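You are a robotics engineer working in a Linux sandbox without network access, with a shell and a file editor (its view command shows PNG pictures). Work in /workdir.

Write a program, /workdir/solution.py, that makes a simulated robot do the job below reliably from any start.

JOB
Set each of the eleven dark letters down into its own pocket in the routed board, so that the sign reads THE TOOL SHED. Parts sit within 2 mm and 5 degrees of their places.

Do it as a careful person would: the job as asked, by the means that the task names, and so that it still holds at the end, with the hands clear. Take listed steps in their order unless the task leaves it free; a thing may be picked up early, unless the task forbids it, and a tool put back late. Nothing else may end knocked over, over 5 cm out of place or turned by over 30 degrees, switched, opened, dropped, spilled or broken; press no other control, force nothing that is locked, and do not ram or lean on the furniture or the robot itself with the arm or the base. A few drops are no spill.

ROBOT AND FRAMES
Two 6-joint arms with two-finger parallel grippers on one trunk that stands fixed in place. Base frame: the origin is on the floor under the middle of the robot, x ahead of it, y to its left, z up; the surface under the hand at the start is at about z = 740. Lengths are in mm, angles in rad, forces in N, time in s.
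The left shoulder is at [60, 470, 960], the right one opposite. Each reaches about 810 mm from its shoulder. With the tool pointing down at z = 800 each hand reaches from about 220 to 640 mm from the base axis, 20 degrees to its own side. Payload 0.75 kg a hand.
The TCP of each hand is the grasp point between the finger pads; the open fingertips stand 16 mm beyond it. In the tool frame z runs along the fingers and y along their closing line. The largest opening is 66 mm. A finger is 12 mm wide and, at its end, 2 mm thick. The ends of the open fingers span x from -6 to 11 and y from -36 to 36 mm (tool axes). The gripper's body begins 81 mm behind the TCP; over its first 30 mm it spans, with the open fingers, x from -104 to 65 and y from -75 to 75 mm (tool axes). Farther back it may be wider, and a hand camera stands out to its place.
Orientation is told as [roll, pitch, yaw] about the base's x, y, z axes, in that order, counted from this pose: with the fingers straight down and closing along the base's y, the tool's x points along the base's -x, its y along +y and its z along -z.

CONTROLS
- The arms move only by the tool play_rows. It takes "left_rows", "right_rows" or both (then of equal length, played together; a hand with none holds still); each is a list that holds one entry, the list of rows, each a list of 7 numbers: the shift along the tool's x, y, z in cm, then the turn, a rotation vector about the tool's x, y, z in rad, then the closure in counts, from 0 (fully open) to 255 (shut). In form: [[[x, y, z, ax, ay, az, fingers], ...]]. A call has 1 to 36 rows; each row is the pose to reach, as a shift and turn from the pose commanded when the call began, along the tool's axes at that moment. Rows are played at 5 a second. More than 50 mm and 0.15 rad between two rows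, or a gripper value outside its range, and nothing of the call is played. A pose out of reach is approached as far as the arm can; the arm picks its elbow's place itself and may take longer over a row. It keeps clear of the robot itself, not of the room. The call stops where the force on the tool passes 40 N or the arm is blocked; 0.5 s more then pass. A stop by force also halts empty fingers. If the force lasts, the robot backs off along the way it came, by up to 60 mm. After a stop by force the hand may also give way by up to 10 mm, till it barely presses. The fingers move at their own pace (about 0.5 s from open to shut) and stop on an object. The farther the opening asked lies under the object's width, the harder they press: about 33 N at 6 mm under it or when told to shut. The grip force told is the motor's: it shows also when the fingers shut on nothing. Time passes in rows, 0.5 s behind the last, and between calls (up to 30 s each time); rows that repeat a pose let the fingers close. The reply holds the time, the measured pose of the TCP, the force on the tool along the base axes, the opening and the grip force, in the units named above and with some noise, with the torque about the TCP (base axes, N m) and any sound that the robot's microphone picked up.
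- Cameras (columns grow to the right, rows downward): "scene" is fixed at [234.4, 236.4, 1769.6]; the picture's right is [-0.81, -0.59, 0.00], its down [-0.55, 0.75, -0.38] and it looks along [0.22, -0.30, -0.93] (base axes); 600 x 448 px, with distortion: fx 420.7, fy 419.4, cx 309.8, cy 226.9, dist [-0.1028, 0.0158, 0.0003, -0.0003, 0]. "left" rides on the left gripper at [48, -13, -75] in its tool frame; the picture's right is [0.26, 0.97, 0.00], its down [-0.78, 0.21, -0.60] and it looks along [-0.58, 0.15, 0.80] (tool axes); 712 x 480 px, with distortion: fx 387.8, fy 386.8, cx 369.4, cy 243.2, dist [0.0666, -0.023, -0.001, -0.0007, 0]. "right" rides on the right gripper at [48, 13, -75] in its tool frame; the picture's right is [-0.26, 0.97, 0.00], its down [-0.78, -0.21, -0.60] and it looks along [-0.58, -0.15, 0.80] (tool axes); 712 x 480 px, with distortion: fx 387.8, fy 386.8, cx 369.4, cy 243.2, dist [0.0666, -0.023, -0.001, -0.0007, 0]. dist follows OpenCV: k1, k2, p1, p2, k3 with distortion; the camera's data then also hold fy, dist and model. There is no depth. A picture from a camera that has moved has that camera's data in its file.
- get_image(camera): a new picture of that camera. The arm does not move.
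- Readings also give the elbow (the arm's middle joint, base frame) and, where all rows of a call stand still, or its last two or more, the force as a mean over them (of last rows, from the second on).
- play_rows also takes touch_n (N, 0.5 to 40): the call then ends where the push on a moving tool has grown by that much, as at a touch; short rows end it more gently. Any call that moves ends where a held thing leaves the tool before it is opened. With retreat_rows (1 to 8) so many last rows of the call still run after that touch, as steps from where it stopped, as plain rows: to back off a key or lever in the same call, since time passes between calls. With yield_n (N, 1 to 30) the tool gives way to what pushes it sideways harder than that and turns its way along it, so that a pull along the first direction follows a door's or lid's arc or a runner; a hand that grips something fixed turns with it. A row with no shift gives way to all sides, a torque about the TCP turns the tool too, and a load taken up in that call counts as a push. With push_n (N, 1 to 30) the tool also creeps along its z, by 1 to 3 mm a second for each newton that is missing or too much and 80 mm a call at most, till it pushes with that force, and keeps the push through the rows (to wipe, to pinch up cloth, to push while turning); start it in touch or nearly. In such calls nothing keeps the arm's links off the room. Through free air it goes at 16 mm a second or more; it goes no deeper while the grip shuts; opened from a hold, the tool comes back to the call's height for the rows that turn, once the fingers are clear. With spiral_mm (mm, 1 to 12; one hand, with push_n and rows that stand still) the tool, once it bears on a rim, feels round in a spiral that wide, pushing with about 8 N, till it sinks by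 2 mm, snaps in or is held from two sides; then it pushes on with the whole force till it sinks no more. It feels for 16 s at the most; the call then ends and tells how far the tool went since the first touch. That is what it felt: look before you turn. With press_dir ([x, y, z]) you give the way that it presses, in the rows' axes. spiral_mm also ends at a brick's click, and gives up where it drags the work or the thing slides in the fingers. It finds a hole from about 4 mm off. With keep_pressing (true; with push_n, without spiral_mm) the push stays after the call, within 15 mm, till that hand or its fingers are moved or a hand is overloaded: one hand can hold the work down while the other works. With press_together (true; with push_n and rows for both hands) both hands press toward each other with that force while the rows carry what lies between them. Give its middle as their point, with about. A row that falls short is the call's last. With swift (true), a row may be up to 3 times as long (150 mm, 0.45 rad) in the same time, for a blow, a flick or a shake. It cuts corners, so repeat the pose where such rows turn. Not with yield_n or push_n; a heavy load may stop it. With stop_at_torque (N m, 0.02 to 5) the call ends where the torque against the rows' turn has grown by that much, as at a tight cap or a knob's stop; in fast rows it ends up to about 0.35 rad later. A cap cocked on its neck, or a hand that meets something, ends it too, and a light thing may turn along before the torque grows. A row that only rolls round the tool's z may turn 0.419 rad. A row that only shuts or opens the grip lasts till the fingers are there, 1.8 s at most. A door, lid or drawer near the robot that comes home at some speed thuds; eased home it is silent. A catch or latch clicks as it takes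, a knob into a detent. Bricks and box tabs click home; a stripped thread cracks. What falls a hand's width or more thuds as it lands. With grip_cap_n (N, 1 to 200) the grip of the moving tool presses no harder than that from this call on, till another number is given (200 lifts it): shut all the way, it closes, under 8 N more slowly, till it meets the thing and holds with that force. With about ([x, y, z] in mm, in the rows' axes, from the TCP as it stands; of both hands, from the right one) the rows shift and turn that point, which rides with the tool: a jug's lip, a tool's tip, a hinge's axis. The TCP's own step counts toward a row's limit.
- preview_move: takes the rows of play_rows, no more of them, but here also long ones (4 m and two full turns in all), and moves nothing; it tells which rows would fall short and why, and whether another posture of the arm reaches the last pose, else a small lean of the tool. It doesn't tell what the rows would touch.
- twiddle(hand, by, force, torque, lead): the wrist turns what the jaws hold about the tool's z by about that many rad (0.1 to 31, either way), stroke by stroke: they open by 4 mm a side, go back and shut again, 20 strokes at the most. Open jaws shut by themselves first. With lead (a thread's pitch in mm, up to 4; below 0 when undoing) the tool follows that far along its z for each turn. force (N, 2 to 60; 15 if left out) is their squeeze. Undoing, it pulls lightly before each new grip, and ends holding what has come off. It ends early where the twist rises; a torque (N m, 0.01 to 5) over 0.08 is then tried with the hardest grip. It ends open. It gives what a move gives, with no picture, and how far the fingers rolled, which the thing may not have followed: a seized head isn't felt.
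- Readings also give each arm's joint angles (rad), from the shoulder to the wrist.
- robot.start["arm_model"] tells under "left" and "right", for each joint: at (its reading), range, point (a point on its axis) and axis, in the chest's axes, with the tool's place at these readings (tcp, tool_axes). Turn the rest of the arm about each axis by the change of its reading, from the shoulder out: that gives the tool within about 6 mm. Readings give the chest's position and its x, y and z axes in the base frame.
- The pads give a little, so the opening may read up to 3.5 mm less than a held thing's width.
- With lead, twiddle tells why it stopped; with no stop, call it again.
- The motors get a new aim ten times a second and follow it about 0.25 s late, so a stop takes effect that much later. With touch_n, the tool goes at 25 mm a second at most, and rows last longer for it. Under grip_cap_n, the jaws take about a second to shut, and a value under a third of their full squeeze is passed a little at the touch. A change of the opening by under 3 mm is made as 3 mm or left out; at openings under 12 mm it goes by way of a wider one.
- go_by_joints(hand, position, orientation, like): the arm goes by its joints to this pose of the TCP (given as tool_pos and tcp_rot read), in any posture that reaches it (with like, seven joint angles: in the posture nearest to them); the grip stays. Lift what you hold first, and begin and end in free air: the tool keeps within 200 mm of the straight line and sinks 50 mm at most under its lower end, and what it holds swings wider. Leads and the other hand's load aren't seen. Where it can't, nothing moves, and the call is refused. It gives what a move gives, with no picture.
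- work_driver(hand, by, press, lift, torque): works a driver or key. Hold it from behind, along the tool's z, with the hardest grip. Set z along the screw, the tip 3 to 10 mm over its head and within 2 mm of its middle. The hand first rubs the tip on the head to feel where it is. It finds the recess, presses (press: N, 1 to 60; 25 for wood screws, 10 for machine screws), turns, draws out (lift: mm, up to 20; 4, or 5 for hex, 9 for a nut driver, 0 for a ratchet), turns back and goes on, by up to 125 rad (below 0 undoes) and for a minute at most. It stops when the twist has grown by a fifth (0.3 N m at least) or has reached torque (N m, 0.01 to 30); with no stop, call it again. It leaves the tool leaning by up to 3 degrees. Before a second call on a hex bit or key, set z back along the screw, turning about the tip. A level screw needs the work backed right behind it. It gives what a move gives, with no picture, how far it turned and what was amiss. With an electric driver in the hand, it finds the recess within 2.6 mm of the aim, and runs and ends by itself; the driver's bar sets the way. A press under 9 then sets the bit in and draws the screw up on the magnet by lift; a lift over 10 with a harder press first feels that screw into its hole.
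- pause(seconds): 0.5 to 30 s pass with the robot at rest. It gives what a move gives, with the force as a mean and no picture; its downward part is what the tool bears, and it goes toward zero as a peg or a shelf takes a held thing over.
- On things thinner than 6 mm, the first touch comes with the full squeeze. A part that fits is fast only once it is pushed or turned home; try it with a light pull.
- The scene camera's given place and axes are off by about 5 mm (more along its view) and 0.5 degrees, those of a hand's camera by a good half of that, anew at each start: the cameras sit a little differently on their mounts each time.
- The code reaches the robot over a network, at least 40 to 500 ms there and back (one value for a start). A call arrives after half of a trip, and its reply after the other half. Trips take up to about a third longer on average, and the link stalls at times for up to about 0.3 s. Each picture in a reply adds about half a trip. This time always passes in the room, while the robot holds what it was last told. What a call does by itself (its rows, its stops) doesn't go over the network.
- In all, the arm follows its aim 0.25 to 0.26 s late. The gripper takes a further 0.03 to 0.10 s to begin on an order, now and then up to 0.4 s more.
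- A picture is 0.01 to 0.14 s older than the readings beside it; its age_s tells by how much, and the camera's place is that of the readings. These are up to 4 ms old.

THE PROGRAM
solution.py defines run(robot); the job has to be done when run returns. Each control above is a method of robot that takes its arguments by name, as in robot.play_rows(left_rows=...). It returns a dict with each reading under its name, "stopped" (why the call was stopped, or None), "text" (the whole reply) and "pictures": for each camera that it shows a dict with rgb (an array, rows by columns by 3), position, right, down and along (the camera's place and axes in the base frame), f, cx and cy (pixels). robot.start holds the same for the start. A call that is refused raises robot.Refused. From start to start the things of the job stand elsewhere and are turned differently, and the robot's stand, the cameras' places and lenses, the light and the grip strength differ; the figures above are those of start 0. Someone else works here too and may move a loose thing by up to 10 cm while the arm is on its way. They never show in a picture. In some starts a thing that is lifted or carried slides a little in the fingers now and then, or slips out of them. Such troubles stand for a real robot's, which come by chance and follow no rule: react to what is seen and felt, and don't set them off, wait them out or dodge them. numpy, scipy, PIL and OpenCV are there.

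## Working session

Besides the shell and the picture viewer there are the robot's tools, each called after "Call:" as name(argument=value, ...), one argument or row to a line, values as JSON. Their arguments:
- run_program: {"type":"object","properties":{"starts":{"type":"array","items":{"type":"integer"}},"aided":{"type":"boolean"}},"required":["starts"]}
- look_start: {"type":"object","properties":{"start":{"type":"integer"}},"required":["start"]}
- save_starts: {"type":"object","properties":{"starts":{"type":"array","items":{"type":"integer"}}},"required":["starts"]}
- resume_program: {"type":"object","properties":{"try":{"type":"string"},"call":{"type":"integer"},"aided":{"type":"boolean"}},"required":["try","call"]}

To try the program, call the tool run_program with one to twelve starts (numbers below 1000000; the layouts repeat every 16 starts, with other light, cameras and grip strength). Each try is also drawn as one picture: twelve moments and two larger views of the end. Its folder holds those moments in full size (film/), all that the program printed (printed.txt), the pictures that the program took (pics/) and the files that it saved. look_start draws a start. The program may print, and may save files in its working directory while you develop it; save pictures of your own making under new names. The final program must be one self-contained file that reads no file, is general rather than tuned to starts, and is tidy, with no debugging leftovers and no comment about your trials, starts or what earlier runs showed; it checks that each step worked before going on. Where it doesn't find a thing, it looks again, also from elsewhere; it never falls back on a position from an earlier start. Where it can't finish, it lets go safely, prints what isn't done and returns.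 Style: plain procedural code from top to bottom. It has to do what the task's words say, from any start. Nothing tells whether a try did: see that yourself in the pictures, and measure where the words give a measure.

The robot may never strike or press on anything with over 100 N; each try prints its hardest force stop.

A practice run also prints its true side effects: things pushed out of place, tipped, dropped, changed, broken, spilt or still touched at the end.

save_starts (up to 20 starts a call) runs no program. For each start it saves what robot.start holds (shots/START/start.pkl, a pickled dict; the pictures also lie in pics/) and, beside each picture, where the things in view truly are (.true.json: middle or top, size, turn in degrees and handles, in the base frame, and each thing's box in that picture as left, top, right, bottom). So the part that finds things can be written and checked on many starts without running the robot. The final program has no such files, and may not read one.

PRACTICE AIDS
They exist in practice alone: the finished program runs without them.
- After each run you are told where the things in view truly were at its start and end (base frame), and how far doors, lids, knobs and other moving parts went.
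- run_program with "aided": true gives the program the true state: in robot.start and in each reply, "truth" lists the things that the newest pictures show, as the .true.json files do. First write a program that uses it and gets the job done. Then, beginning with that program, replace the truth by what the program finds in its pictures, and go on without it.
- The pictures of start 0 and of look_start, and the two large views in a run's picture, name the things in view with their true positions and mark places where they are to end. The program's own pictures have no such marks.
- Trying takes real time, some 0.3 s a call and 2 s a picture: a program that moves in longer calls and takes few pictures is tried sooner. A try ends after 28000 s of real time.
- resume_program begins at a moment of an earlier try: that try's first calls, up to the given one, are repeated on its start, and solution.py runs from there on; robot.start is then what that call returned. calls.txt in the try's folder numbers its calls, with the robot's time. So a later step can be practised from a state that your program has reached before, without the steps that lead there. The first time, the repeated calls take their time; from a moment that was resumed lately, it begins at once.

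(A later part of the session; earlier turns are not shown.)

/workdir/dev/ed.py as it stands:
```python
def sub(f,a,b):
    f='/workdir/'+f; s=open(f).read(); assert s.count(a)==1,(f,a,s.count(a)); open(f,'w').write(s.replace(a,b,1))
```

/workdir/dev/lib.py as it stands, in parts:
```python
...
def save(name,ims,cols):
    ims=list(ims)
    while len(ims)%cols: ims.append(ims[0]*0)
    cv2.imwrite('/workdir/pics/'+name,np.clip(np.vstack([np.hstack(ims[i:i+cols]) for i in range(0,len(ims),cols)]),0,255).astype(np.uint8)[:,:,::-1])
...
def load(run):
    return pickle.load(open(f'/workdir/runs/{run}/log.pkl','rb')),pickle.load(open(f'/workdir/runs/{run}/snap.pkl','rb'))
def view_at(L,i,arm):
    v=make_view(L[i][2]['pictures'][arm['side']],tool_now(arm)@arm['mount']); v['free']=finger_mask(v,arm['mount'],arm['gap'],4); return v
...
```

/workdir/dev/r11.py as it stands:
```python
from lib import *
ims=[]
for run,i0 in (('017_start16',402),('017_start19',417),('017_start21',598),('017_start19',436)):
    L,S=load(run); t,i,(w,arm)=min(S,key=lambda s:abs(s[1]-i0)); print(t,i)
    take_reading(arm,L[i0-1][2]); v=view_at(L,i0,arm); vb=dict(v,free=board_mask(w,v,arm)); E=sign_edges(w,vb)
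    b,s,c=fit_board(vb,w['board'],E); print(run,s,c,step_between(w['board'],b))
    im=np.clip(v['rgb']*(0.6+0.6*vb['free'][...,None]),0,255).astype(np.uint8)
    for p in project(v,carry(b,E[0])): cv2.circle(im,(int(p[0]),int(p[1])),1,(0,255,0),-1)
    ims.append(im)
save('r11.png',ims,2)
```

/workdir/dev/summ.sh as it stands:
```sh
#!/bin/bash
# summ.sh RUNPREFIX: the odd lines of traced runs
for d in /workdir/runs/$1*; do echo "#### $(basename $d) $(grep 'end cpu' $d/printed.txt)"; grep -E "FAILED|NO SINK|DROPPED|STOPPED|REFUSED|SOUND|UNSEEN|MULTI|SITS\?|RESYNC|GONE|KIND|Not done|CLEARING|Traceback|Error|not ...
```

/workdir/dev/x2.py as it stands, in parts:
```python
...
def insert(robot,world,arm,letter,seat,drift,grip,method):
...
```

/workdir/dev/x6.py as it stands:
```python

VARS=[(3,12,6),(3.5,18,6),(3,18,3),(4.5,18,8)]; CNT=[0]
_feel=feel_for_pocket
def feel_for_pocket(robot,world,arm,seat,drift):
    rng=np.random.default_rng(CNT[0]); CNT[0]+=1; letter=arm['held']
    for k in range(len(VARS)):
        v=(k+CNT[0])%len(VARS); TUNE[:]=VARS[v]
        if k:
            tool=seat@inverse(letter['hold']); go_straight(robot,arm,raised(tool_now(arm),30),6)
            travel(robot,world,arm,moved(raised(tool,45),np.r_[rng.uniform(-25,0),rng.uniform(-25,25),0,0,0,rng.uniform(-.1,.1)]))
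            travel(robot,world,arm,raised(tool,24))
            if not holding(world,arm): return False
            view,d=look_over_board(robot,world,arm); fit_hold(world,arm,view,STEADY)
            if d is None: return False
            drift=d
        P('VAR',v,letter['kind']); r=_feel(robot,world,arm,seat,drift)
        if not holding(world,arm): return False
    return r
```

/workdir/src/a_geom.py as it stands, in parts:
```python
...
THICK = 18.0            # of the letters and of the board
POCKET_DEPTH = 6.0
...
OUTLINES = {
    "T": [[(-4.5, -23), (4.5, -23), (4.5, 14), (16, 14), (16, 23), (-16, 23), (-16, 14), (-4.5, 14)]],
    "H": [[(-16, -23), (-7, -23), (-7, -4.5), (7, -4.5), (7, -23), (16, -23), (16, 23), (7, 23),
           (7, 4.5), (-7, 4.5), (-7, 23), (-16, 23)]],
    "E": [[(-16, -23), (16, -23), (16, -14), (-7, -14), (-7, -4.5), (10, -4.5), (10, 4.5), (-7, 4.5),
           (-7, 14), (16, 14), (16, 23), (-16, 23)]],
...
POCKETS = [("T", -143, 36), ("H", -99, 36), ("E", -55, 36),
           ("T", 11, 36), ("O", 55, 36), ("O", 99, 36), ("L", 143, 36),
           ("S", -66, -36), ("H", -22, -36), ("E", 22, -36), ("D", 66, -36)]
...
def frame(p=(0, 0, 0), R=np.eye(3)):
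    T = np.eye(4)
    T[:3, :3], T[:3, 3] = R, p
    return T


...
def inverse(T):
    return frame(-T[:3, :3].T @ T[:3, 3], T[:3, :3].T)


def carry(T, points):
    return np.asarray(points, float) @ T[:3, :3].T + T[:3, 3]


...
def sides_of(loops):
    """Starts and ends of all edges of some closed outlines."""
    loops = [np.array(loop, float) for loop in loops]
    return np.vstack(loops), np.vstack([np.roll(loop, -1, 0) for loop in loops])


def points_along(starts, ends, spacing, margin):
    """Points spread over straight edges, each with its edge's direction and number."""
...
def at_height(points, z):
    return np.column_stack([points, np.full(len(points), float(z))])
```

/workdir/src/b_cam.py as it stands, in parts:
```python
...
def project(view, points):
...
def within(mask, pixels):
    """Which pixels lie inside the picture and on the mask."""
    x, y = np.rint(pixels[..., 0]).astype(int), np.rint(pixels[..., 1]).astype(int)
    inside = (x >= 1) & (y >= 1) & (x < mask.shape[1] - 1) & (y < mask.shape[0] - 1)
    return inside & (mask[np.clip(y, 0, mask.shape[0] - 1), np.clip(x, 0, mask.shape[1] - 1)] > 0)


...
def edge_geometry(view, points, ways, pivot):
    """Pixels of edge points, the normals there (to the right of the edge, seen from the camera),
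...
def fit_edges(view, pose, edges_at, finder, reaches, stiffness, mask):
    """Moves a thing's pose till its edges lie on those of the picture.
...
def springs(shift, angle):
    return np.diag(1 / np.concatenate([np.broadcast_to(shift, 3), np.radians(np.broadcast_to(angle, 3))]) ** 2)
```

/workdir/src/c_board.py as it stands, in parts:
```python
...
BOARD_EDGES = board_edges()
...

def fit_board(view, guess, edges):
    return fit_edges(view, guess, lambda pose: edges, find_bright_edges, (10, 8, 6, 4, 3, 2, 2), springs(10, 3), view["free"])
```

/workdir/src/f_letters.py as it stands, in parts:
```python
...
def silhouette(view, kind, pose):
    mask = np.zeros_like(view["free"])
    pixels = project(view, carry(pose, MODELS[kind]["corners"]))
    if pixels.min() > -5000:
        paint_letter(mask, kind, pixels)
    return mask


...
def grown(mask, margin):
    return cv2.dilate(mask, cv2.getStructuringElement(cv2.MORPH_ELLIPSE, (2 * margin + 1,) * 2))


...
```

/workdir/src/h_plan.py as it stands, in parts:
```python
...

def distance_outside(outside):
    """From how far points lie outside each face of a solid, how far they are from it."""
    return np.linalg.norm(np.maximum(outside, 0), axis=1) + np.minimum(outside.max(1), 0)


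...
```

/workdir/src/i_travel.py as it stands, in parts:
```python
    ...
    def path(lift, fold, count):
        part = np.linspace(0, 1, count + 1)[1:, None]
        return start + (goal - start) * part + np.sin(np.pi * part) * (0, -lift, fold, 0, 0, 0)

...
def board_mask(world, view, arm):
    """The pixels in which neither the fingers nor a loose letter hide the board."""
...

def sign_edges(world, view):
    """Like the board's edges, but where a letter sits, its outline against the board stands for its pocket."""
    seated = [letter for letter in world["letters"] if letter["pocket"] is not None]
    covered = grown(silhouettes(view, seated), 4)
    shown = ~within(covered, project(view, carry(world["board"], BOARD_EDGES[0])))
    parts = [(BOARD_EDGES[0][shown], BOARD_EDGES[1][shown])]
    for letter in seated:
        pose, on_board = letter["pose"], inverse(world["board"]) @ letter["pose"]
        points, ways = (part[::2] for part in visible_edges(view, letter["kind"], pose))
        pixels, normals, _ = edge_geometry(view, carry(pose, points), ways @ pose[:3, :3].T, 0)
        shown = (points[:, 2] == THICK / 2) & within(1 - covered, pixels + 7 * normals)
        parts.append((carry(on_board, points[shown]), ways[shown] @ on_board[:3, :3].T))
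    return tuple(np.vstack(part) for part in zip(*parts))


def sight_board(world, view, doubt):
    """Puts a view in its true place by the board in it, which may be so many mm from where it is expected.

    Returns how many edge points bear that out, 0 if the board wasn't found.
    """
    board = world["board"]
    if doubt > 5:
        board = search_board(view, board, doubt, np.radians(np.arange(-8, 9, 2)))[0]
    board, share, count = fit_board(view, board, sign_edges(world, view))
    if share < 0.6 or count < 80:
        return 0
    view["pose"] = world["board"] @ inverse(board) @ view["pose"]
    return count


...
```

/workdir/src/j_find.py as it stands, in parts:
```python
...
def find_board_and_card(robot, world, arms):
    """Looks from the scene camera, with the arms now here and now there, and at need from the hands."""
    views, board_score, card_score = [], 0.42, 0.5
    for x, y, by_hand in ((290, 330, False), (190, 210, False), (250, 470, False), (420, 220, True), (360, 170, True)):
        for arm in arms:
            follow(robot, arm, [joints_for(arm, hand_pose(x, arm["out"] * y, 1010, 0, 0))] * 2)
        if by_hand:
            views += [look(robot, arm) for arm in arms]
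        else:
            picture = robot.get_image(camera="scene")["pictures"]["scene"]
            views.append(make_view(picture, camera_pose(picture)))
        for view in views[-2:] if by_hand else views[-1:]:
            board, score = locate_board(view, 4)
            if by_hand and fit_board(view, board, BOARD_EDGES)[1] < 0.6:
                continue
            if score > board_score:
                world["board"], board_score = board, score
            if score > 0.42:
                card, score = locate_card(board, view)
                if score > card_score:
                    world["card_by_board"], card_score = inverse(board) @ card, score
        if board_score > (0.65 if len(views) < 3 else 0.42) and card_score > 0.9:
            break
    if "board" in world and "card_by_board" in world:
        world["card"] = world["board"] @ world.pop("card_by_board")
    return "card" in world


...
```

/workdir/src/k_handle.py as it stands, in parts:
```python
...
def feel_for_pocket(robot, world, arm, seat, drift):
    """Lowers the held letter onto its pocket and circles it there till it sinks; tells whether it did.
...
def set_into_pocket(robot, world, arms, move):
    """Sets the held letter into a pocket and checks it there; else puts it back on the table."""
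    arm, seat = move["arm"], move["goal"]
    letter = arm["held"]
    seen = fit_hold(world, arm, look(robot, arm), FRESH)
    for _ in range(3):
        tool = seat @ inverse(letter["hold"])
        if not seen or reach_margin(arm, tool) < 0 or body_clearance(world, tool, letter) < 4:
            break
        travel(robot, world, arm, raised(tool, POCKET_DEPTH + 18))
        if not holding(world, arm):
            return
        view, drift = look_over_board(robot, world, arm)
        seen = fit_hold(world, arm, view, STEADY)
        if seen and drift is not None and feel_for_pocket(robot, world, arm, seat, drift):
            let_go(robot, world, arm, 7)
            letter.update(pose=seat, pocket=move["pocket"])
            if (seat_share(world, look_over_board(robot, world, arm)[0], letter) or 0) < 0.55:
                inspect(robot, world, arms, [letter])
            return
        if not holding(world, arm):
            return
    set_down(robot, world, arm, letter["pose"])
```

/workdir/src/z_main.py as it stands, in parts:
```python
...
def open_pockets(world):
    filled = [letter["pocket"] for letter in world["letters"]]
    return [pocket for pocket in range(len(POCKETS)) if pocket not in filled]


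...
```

View /workdir/pics/r11.png

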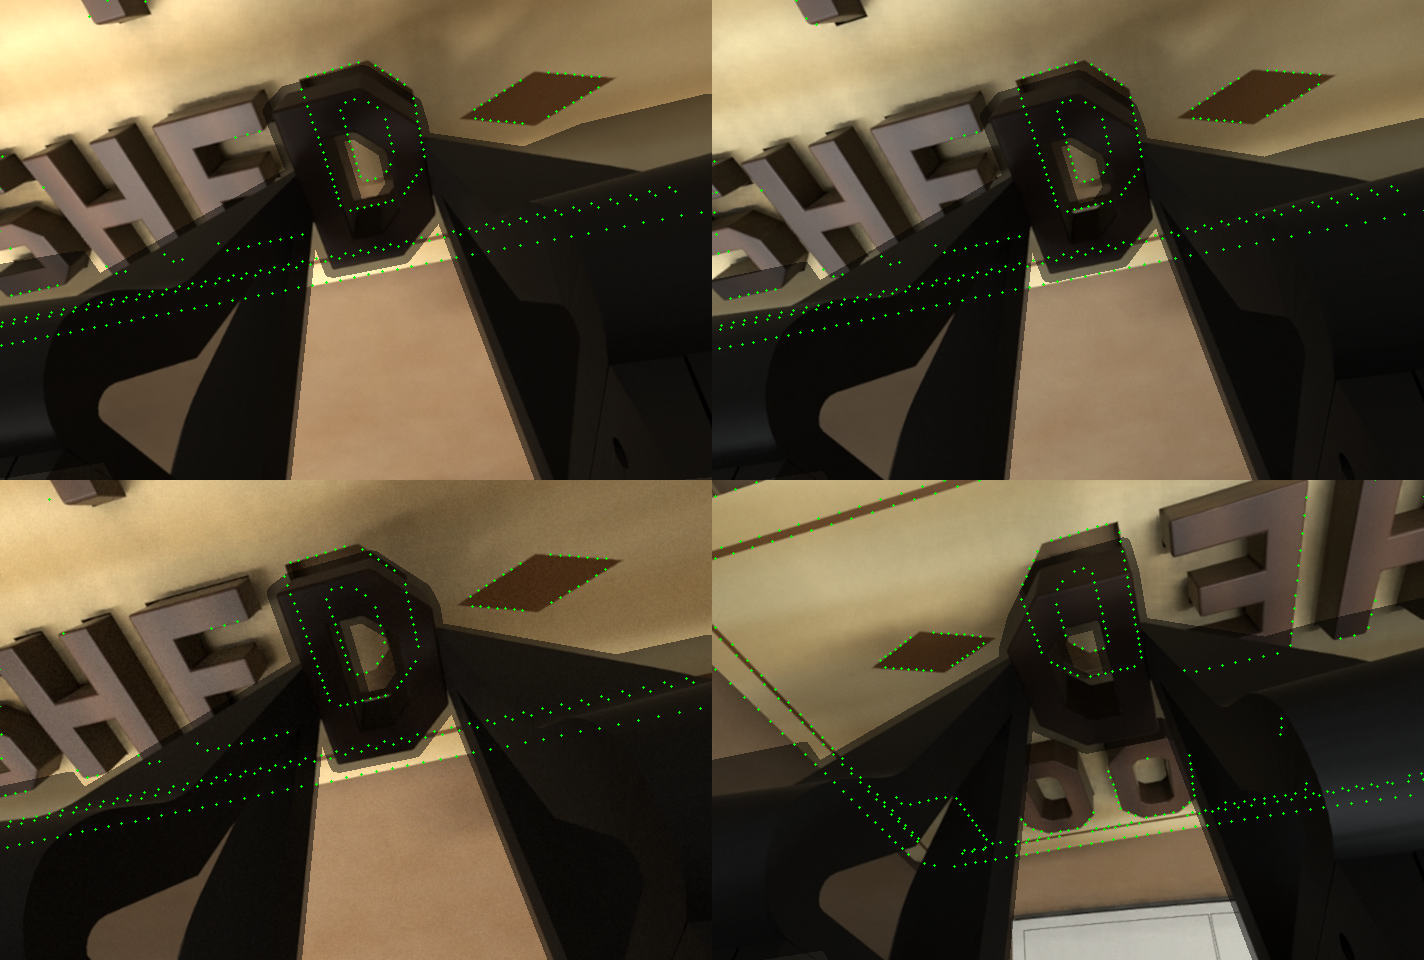

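```bash
cd /workdir && python3 - <<'EOF'
import sys,re; sys.path.insert(0,'dev')
from ed import sub
s=open('src/i_travel.py').read()
i=s.index('def sign_edges'); j=s.index('def sight_board')
s=s[:i]+'''def sign_edges(world, view):
    """The edges of the board and of the letters in it that show against bare wood, in a view in the board's frame."""
    parts, bare = [BOARD_EDGES], np.ones_like(view["free"])
    for pocket in filled_pockets(world):
        kind, x, y = POCKETS[pocket]
        points, ways, _ = points_along(*sides_of(OUTLINES[kind]), 3.5, 1.2)
        parts.append((at_height(points + (x, y), THICK - POCKET_DEPTH), at_height(ways, 0)))
        proud = 1 - POCKET_DEPTH / THICK
        bare &= 1 - silhouette(view, kind, frame((x, y, proud * THICK / 2), np.diag([1, 1, proud])))
    points, ways = (np.vstack(part) for part in zip(*parts))
    pixels, normals, _ = edge_geometry(view, points, ways, 0)
    shown = within(bare, pixels + 2 * normals) & within(bare, pixels + 7 * normals)
    return points[shown], ways[shown]


'''+s[j:]
open('src/i_travel.py','w').write(s)
sub('src/i_travel.py','''    board, share, count = fit_board(view, board, sign_edges(world, view))
    if share < 0.6 or count < 80:''','''    board, share, count = fit_board(view, board, sign_edges(world, dict(view, pose=inverse(board) @ view["pose"])))
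    if share < 0.55 or count < 60:''')
sub('src/h_plan.py','''def distance_outside''','''def filled_pockets(world):
    return [letter["pocket"] for letter in world["letters"] if letter["pocket"] is not None]


def distance_outside''')
sub('src/z_main.py','''    filled = [letter["pocket"] for letter in world["letters"]]
    return [pocket for pocket in range(len(POCKETS)) if pocket not in filled]''','''    return [pocket for pocket in range(len(POCKETS)) if pocket not in filled_pockets(world)]''')
EOF
cd dev; sed -i "s/E=sign_edges(w,vb)/E=sign_edges(w,dict(vb,pose=inverse(w['board'])@vb['pose']))/" r11.py; python3 r11.py;  python3 r3.py && python3 r4.py | grep share; cd ..; dev/build.sh dev/trace.py dev/x6.py
```

```text
hold 402
017_start16 0.4399969697029085 153 [ 0.5  -0.64 -0.35 -0.01  0.01 -0.01]
hold 417
017_start19 0.41226209076853376 157 [ 0.47 -0.95 -0.16 -0.01  0.   -0.01]
hold 598
017_start21 0.6462345890338725 148 [-0.04 -0.31  0.23 -0.   -0.   -0.  ]
hold 436
017_start19 0.7578653113144334 266 [-0.41 -0.33  0.18  0.   -0.    0.  ]
FALLBACK 014_start3 938
FALLBACK 014_start3 948
FALLBACK 014_start3 1066
FALLBACK 014_start3 1076
210
ok 759 share [0.51 0.64 0.74 0.86 0.92 0.95 0.98]
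up3 755 share [0.01 0.03 0.15 0.58 0.84 0.88 0.93]
up6 753 share [0.01 0.08 0.14 0.29 0.53 0.64 0.86]
up6b 751 share [0.02 0.07 0.12 0.26 0.51 0.64 0.84]
tx 750 share [0.07 0.12 0.19 0.35 0.57 0.67 0.82]
ty 745 share [0.02 0.08 0.13 0.35 0.51 0.62 0.86]
empty 206 share [0.02 0.03 0.07 0.18 0.31 0.45 0.49]
1788 solution.py
```

```bash
cd /workdir/dev; python3 - <<'EOF'
from lib import *
ims=[]
for run,i0 in (('017_start16',402),('017_start21',598)):
    L,S=load(run); t,i,(w,arm)=min(S,key=lambda s:abs(s[1]-i0))
    v=view_at(L,i0,arm); vb=dict(v,free=board_mask(w,v,arm)); E=sign_edges(w,dict(vb,pose=inverse(w['board'])@vb['pose']))
    b,s,c=fit_board(vb,w['board'],E)
    im=np.clip(cv2.resize(v['rgb'][30:300,:630]*1.4,None,fx=3,fy=3,interpolation=cv2.INTER_CUBIC),0,255).astype(np.uint8)
    for p in project(v,carry(b,E[0])):
        if within(vb['free'],p): cv2.circle(im,(int(p[0]*3+1),int((p[1]-30)*3+1)),2,(0,255,0),-1)
    ims.append(im)
save('r11.png',ims,1)
EOF
```

```text
(no output)
```

View /workdir/pics/r11.png

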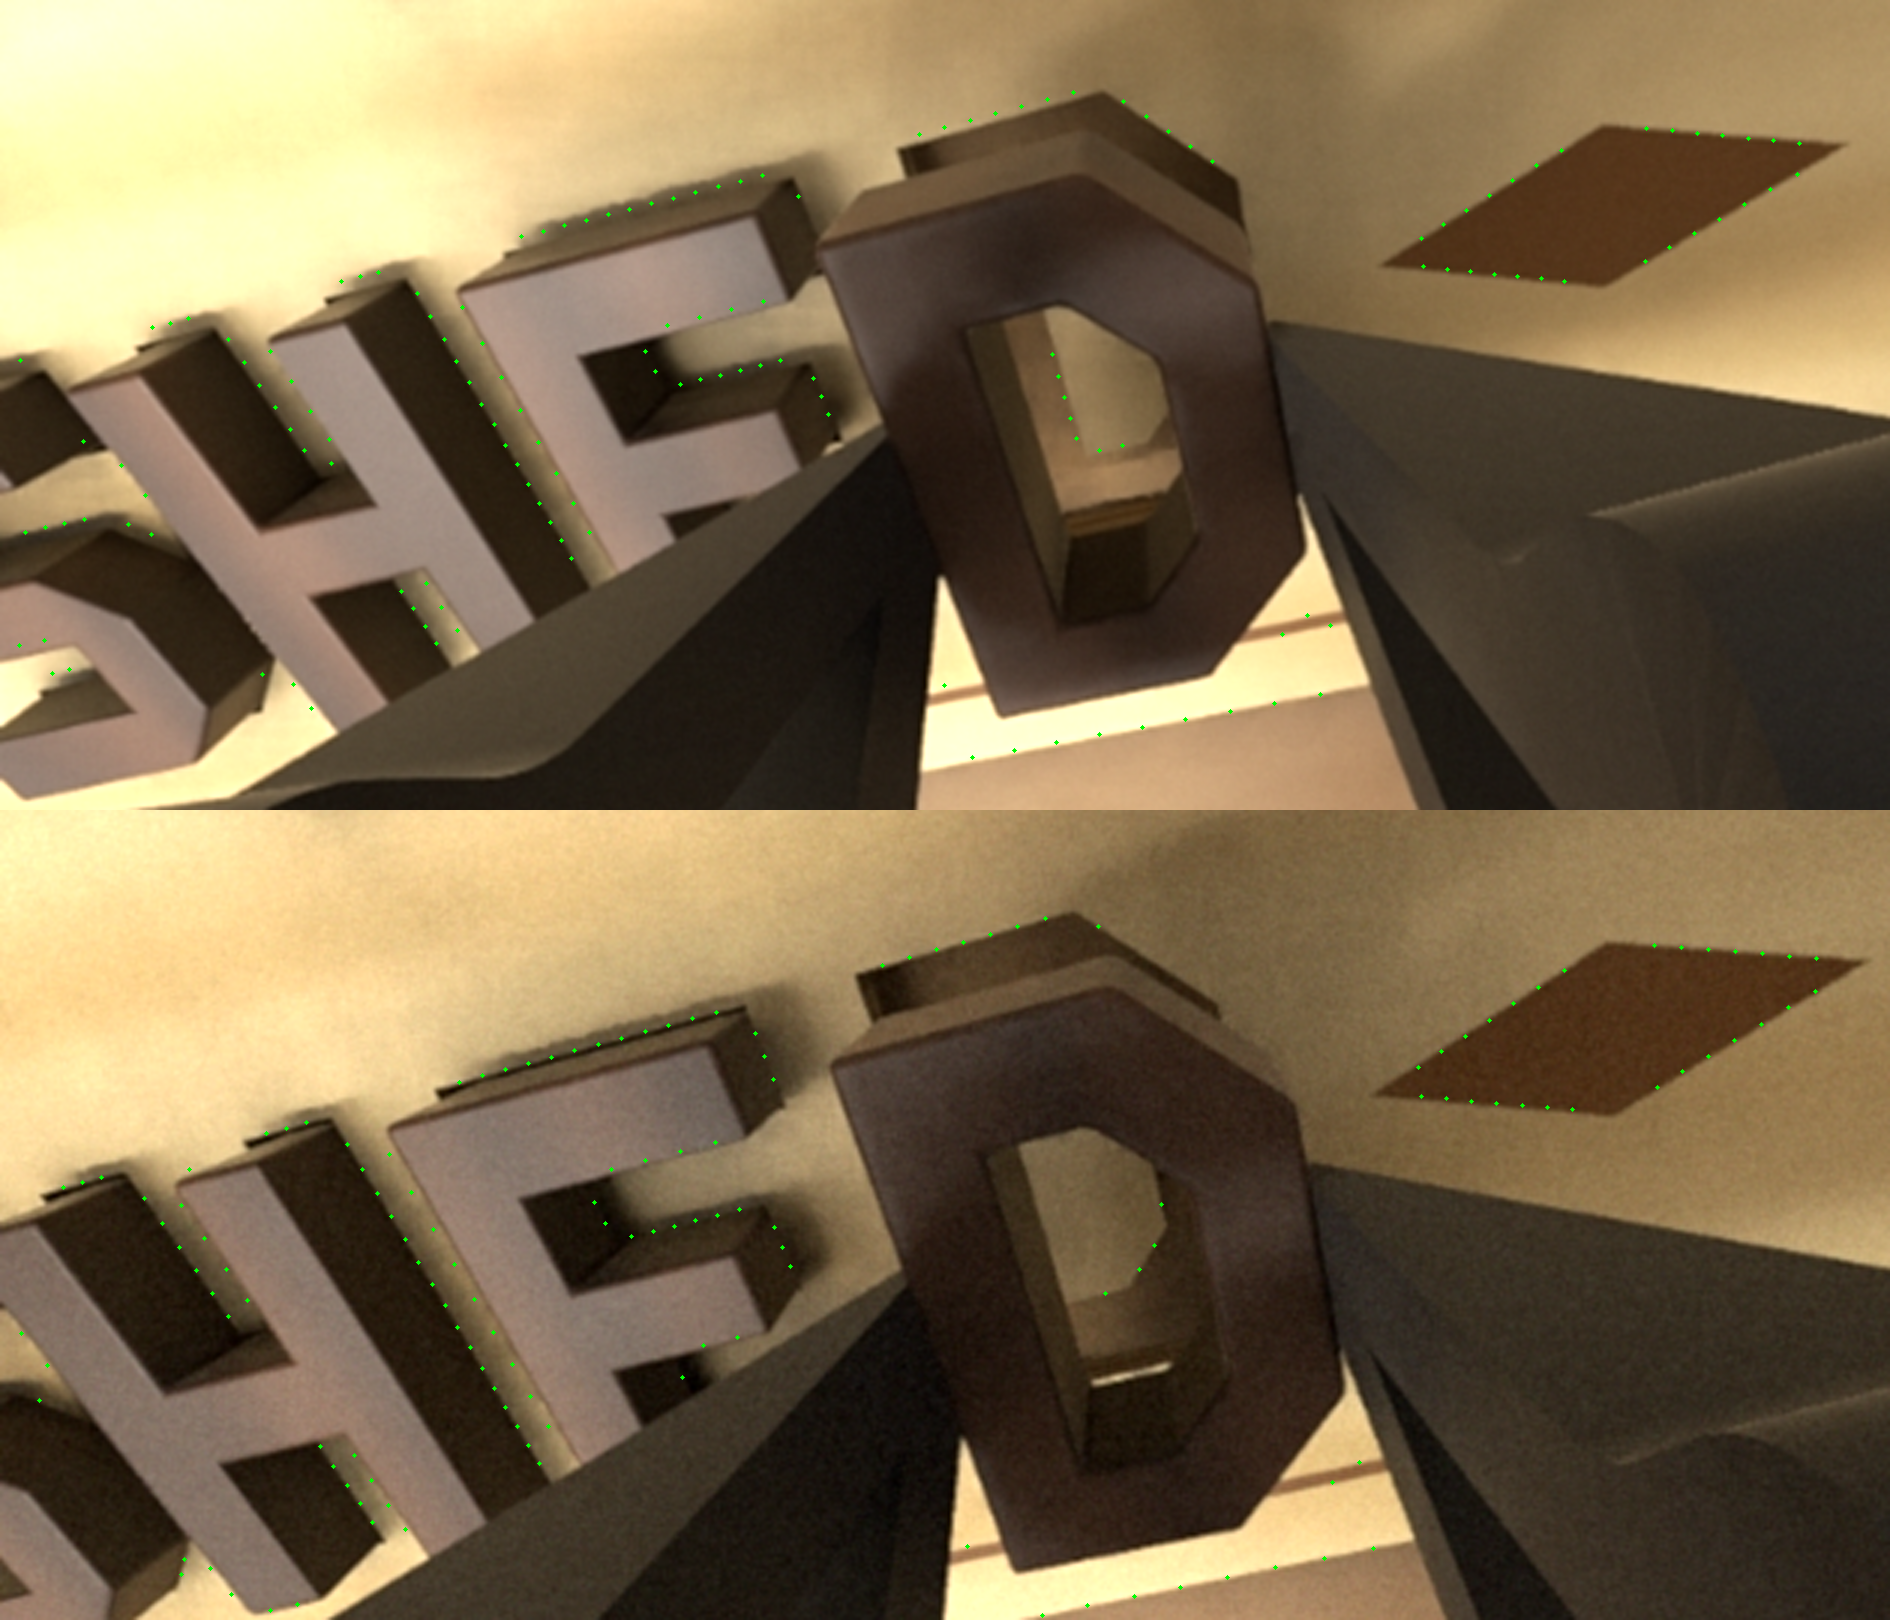

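```bash
cd /workdir && python3 - <<'EOF'
import sys,re; sys.path.insert(0,'dev')
from ed import sub
s=open('src/i_travel.py').read()
i=s.index('def sign_edges'); j=s.index('def sight_board')
s=s[:i]+'''def sign_edges(world, view):
    """The board's edges, with the top of each seated letter for its pocket, where a view shows them against bare wood.

    The view is given in the board's frame.
    """
    parts, covered = [BOARD_EDGES], np.zeros_like(view["free"])
    for pocket in filled_pockets(world):
        kind, x, y = POCKETS[pocket]
        points, ways, _ = points_along(*sides_of(OUTLINES[kind]), 3.5, 1.2)
        parts.append((at_height(points + (x, y), THICK - POCKET_DEPTH), at_height(ways, 0)))
        covered |= silhouette(view, kind, frame((x, y, THICK / 2 - POCKET_DEPTH)))
    points, ways = (np.vstack(part) for part in zip(*parts))
    pixels, normals, _ = edge_geometry(view, points, ways, 0)
    shown = within(1 - grown(covered, 4), pixels + 7 * normals * (points[:, 2:] > 0))
    return points[shown], ways[shown]


'''+s[j:]
open('src/i_travel.py','w').write(s)
sub('src/i_travel.py','''    board, share, count = fit_board(view, board, sign_edges(world, dict(view, pose=inverse(board) @ view["pose"])))
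    if share < 0.55 or count < 60:''','''    edges = sign_edges(world, dict(view, pose=inverse(board) @ view["pose"]))
    board, share, count = fit_board(view, board, edges, springs(10, 3) if doubt > 5 else springs(2, 0.7))
    if share < 0.6 or count < (80 if doubt > 5 else 40):''')
sub('src/c_board.py','''def fit_board(view, guess, edges):
    return fit_edges(view, guess, lambda pose: edges, find_bright_edges, (10, 8, 6, 4, 3, 2, 2), springs(10, 3), view["free"])''','''def fit_board(view, guess, edges, stiffness):
    return fit_edges(view, guess, lambda pose: edges, find_bright_edges, (10, 8, 6, 4, 3, 2, 2), stiffness, view["free"])''')
sub('src/j_find.py','fit_board(view, board, BOARD_EDGES)','fit_board(view, board, BOARD_EDGES, springs(10, 3))')
sub('src/k_handle.py','''        if seen and drift is not None and feel_for_pocket(robot, world, arm, seat, drift):''','''        if seen and feel_for_pocket(robot, world, arm, seat, np.eye(4) if drift is None else drift):''')
EOF
cd dev; sed -i "s/fit_board(vb,w\['board'\],E)/fit_board(vb,w['board'],E,springs(2,0.7))/" r11.py; python3 r11.py;  python3 r3.py && python3 r4.py | grep share | head -1; cd ..; dev/build.sh dev/trace.py dev/x6.py
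```

```text
hold 402
017_start16 0.7865525845876431 71 [-0.53 -0.69 -0.37 -0.01  0.    0.  ]
hold 417
017_start19 0.7897269539962429 67 [-0.87 -0.68 -0.54 -0.01  0.    0.  ]
hold 598
017_start21 0.8158205770900546 62 [-0.31  0.02  0.19 -0.01 -0.01  0.  ]
hold 436
017_start19 0.8148004682066383 166 [-0.33 -0.3  -0.29 -0.   -0.    0.  ]
FALLBACK 014_start3 938
FALLBACK 014_start3 948
FALLBACK 014_start3 1066
FALLBACK 014_start3 1076
210
ok 759 share [0.5  0.65 0.74 0.86 0.92 0.95 0.98]
1791 solution.py
```

Call:
run_program(
  starts=[17,18,22],
  aided=true,
)

```text
start 17: the program ran to its end; ended at 955 s after 523 calls; force stops 1, the hardest at 40 N; side effects: none; picture: runs/019_start17/film.png
truly, at the start (base frame, mm): t-shaped letter middle [533.0, -281.0, 749.0], turned -85.0 degrees; h-shaped letter middle [407.0, 276.0, 749.0], turned -135.0 degrees; e-shaped letter middle [457.0, -379.0, 749.0], turned -27.0 degrees; t-shaped letter middle [490.0, 353.0, 749.0], turned 172.0 degrees; o-shaped letter middle [664.0, 285.0, 749.0], turned -42.0 degrees; o-shaped letter middle [682.0, -369.0, 749.0], turned -135.0 degrees; l-shaped letter middle [397.0, 383.0, 749.0], turned 100.0 degrees; s-shaped letter middle [454.0, -278.0, 749.0], turned -84.0 degrees; h-shaped letter middle [567.0, -373.0, 749.0], turned 32.0 degrees; e-shaped letter middle [552.0, 256.0, 749.0], turned -123.0 degrees; d-shaped letter middle [612.0, -273.0, 749.0], turned -154.0 degrees; routed sign board middle [495.0, 0.0, 749.0], turned -90.0 degrees; leaflet middle [791.0, -67.0, 873.0], turned -95.0 degrees
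truly, at the end (base frame, mm): t-shaped letter middle [530.0, -11.0, 761.0], turned -90.0 degrees; h-shaped letter middle [530.0, 99.0, 761.0], turned 90.0 degrees; e-shaped letter middle [458.0, -23.0, 761.0], turned -91.0 degrees; t-shaped letter middle [530.0, 143.0, 761.0], turned -90.0 degrees; o-shaped letter middle [530.0, -100.0, 761.0], turned -90.0 degrees; o-shaped letter middle [530.0, -55.0, 761.0], turned -90.0 degrees; l-shaped letter middle [530.0, -144.0, 761.0], turned -90.0 degrees; s-shaped letter middle [458.0, 66.0, 761.0], turned -90.0 degrees; h-shaped letter middle [458.0, 21.0, 761.0], turned 90.0 degrees; e-shaped letter middle [530.0, 55.0, 761.0], turned -90.0 degrees; d-shaped letter middle [458.0, -67.0, 761.0], turned -90.0 degrees; radio module middle [463.0, 537.0, 758.0], turned -90.0 degrees; motor driver middle [463.0, 582.0, 760.0], turned -90.0 degrees; motor driver middle [517.0, 537.0, 760.0], turned -90.0 degrees; motor driver middle [517.0, 582.0, 760.0], turned -90.0 degrees; motor driver middle [463.0, 627.0, 760.0], turned -90.0 degrees

start 18: the program ran to its end; ended at 1217 s after 558 calls; force stops 1, the hardest at 40 N; side effects: none; picture: runs/019_start18/film.png
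truly, at the start (base frame, mm): t-shaped letter middle [434.0, -250.0, 749.0], turned -69.0 degrees; h-shaped letter middle [377.0, 279.0, 749.0], turned -113.0 degrees; e-shaped letter middle [346.0, -312.0, 749.0], turned 20.0 degrees; t-shaped letter middle [463.0, 288.0, 749.0], turned -168.0 degrees; o-shaped letter middle [624.0, 308.0, 749.0], turned -97.0 degrees; o-shaped letter middle [649.0, -361.0, 749.0], turned -106.0 degrees; l-shaped letter middle [447.0, 359.0, 749.0], turned 85.0 degrees; s-shaped letter middle [345.0, -200.0, 749.0], turned -49.0 degrees; h-shaped letter middle [614.0, -297.0, 749.0], turned -5.0 degrees; e-shaped letter middle [547.0, 270.0, 749.0], turned -97.0 degrees; d-shaped letter middle [709.0, -254.0, 749.0], turned -141.0 degrees; routed sign board middle [495.0, 0.0, 749.0], turned -90.0 degrees
truly, at the end (base frame, mm): t-shaped letter middle [530.0, -11.0, 761.0], turned -90.0 degrees; h-shaped letter middle [530.0, 99.0, 761.0], turned 90.0 degrees; e-shaped letter middle [458.0, -23.0, 761.0], turned -90.0 degrees; t-shaped letter middle [531.0, 143.0, 761.0], turned -90.0 degrees; o-shaped letter middle [530.0, -99.0, 761.0], turned 90.0 degrees; o-shaped letter middle [530.0, -55.0, 761.0], turned -90.0 degrees; l-shaped letter middle [531.0, -144.0, 761.0], turned -90.0 degrees; s-shaped letter middle [458.0, 66.0, 761.0], turned -90.0 degrees; h-shaped letter middle [458.0, 21.0, 761.0], turned 90.0 degrees; e-shaped letter middle [531.0, 55.0, 761.0], turned -90.0 degrees; d-shaped letter middle [458.0, -67.0, 761.0], turned -91.0 degrees; radio module middle [463.0, 537.0, 758.0], turned -90.0 degrees; motor driver middle [463.0, 582.0, 760.0], turned -90.0 degrees; motor driver middle [517.0, 537.0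, 760.0], turned -90.0 degrees; motor driver middle [463.0, 627.0, 760.0], turned -90.0 degrees; motor driver middle [517.0, 582.0, 760.0], turned -90.0 degrees

start 22: the program ran to its end; ended at 1051 s after 526 calls; force stops 0; side effects: none; picture: runs/019_start22/film.png
truly, at the start (base frame, mm): t-shaped letter middle [550.0, -270.0, 749.0], turned -72.0 degrees; h-shaped letter middle [427.0, 280.0, 749.0], turned -89.0 degrees; e-shaped letter middle [475.0, -372.0, 749.0], turned -13.0 degrees; t-shaped letter middle [666.0, 352.0, 749.0], turned 150.0 degrees; o-shaped letter middle [625.0, 289.0, 749.0], turned -88.0 degrees; o-shaped letter middle [706.0, -310.0, 749.0], turned -61.0 degrees; l-shaped letter middle [349.0, 246.0, 749.0], turned 116.0 degrees; s-shaped letter middle [476.0, -269.0, 749.0], turned -46.0 degrees; h-shaped letter middle [563.0, -358.0, 749.0], turned 21.0 degrees; e-shaped letter middle [542.0, 269.0, 749.0], turned -90.0 degrees; d-shaped letter middle [619.0, -281.0, 749.0], turned -153.0 degrees; routed sign board middle [495.0, 0.0, 749.0], turned -90.0 degrees
truly, at the end (base frame, mm): t-shaped letter middle [530.0, -12.0, 761.0], turned -91.0 degrees; h-shaped letter middle [530.0, 98.0, 761.0], turned 90.0 degrees; e-shaped letter middle [458.0, -23.0, 761.0], turned -90.0 degrees; o-shaped letter middle [531.0, -99.0, 761.0], turned 90.0 degrees; o-shaped letter middle [530.0, -56.0, 761.0], turned -90.0 degrees; l-shaped letter middle [531.0, -144.0, 761.0], turned -90.0 degrees; s-shaped letter middle [458.0, 65.0, 761.0], turned 90.0 degrees; h-shaped letter middle [458.0, 21.0, 761.0], turned 90.0 degrees; e-shaped letter middle [531.0, 54.0, 761.0], turned -90.0 degrees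; d-shaped letter middle [458.0, -66.0, 761.0], turned -89.0 degrees; radio module middle [463.0, 538.0, 758.0], turned -90.0 degrees; motor driver middle [517.0, 538.0, 760.0], turned -90.0 degrees; motor driver middle [463.0, 582.0, 760.0], turned -90.0 degrees; motor driver middle [517.0, 583.0, 760.0], turned -90.0 degrees; motor driver middle [463.0, 628.0, 760.0], turned -90.0 degrees; terminal block middle [517.0, 628.0, 759.0], turned -90.0 degrees
```

```bash
cd /workdir && ls runs | tail -20 && dev/summ.sh 019 200 | head -100
```

```text
013_start4
013_start5
013_start7
013_start8
014_start3
014_start4
015_start3
016_start3
017_start16
017_start17
017_start18
017_start19
017_start21
017_start22
017_start23
017_start24
018_start17
019_start17
019_start18
019_start22
#### 019_start17 [523 955s] end cpu 31
[176 309s] obs +T(505.2 -213.4 748.9 y-87 t0.1) s2.8 TRUE t d[-0.2 0.4 0.1] y-88.0 t0; GONE T(540.7 -277.6 749.0 y-84 t0.0) 
[176 309s] PICK FAILED gap 66.0 grip 0.0
[187 331s] STOPPED play_rows stopped in row 6 (right hand): the force on the tool passed its limit at 40 N (the readings are from after the stop); the commanded pose is now the measured one
[188 333s] RESYNC right [-0.26 13.55 -4.9 -2.42 6.9 0.67]
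[201 370s] NO SINK 9 0.4,0.1,12.7 -0.7,-0.7,10.6 -0.3,0.8,3.8 0.5,-2.7,4.2 -1.9,2.3,7.1 -1.3,-0.2,6.0 1.3,-0.4,6.9 0.1,0.6,7.6 -0.3,0.5,5.7 rot [ 1.7 -1.48 -0.17]
[203 372s] RESYNC right [ 1.65 20. -13.84 -10. 13.32 11.95]
[243 453s] hold ['0.46/85', '0.54/95'] MULTI 0.76 [ 1.62 0.32 -0.49] [-0.19 10.56 -0.14] TRUE o d[-0.3 -1. -0.3] y-90.0 t10
[522 951s] drift [0.62 1.01 1.5 ] [-0.29 0.38 -0.13]
#### 019_start18 [558 1217s] end cpu 37
[157 328s] STOPPED play_rows stopped in row 6 (left hand): the force on the tool passed its limit at 40 N (the readings are from after the stop); the commanded pose is now the measured one
[158 330s] RESYNC left [ 1.47 9.25 -0.79 0.92 3.86 -2.31]
[180 370s] SITS? E 0.53 slant 9 TRUE e d[0. 0. 0.] y-90.0 t0
[199 410s] RESYNC right [-2.47 -9.75 6.84 0.03 -5.42 -2.93]
[236 481s] hold ['0.52/91', '0.54/91'] MULTI 0.60 [ 0.05 0.01 -0.04] [-0.05 0.02 -0.1 ] TRUE o d[-0.9 -0.1 -0.3] y-90.0 t0
[252 522s] hold ['0.55/97', '0.56/96'] MULTI 0.63 [ 0.05 -0.03 -0.06] [-0.02 0.08 0.02] TRUE o d[-0.4 -0.5 0.3] y-90.0 t0
[260 538s] hold ['0.52/93', '0.52/93'] MULTI 0.61 [ 0.04 -0.01 -0.08] [-0.02 0.01 -0.06] TRUE o d[-0.9 -0.9 -0.2] y-90.0 t1
[289 604s] obs GONE O(364.7 -8.2 749.0 y0 t0.0) 
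[289 604s] PICK FAILED gap 51.8 grip 0.1
[302 636s] hold ['0.52/78', '0.52/85'] MULTI 0.59 [-0.13 0.14 0.28] [0.06 0.01 0. ] TRUE o d[-0.9 -0.8 0.2] y90.0 t1
[311 661s] hold ['0.54/79', '0.56/80'] MULTI 0.64 [-1.19 -0.41 1.69] [ 0.52 -1.31 -0.36] TRUE o d[ 0.4 -0.5 1.8] y90.0 t2
[320 688s] hold ['0.54/87', '0.59/90'] MULTI 0.68 [ 0.46 0.06 -1.05] [0.51 0.07 0.29] TRUE o d[ 0.1 -0.6 1.6] y90.0 t2
[329 710s] hold ['0.52/93', '0.59/100'] MULTI 0.62 [ 1.1 0.1 -1.48] [0.39 0.12 0.02] TRUE o d[-1. -0.7 0.7] y90.0 t2
[461 1003s] hold ['0.40/89', '0.47/126'] MULTI 0.72 [ 1.89 -0.01 -1.36] [ 0.85 14.84 -0.11] TRUE h d[-0.1 -1.2 0.2] y90.0 t15
[479 1036s] drift [ 0.49 -0.55 -1.73] [ 0.21 0.41 -0.05]
#### 019_start22 [526 1051s] end cpu 35
[111 220s] obs GONE H(411.6 279.7 748.8 y91 t0.2) 
[111 220s] PICK FAILED gap 53.1 grip 0.0
[246 479s] hold ['0.54/98', '0.51/94'] MULTI 0.60 [ 0.21 -0.01 -0.03] [ 0.1 0.03 -0.04] TRUE o d[-0.6 -0.8 0. ] y-90.0 t2
[255 502s] hold ['0.49/103', '0.56/104'] MULTI 0.60 [ 0.1 -0.1 -0.95] [-0.84 -5.45 -0.41] TRUE o d[ 0.4 -1. -1.2] y-90.0 t2
[523 1043s] drift [1.25 0.86 1.7 ] [-0.14 0.54 -0.15]
```

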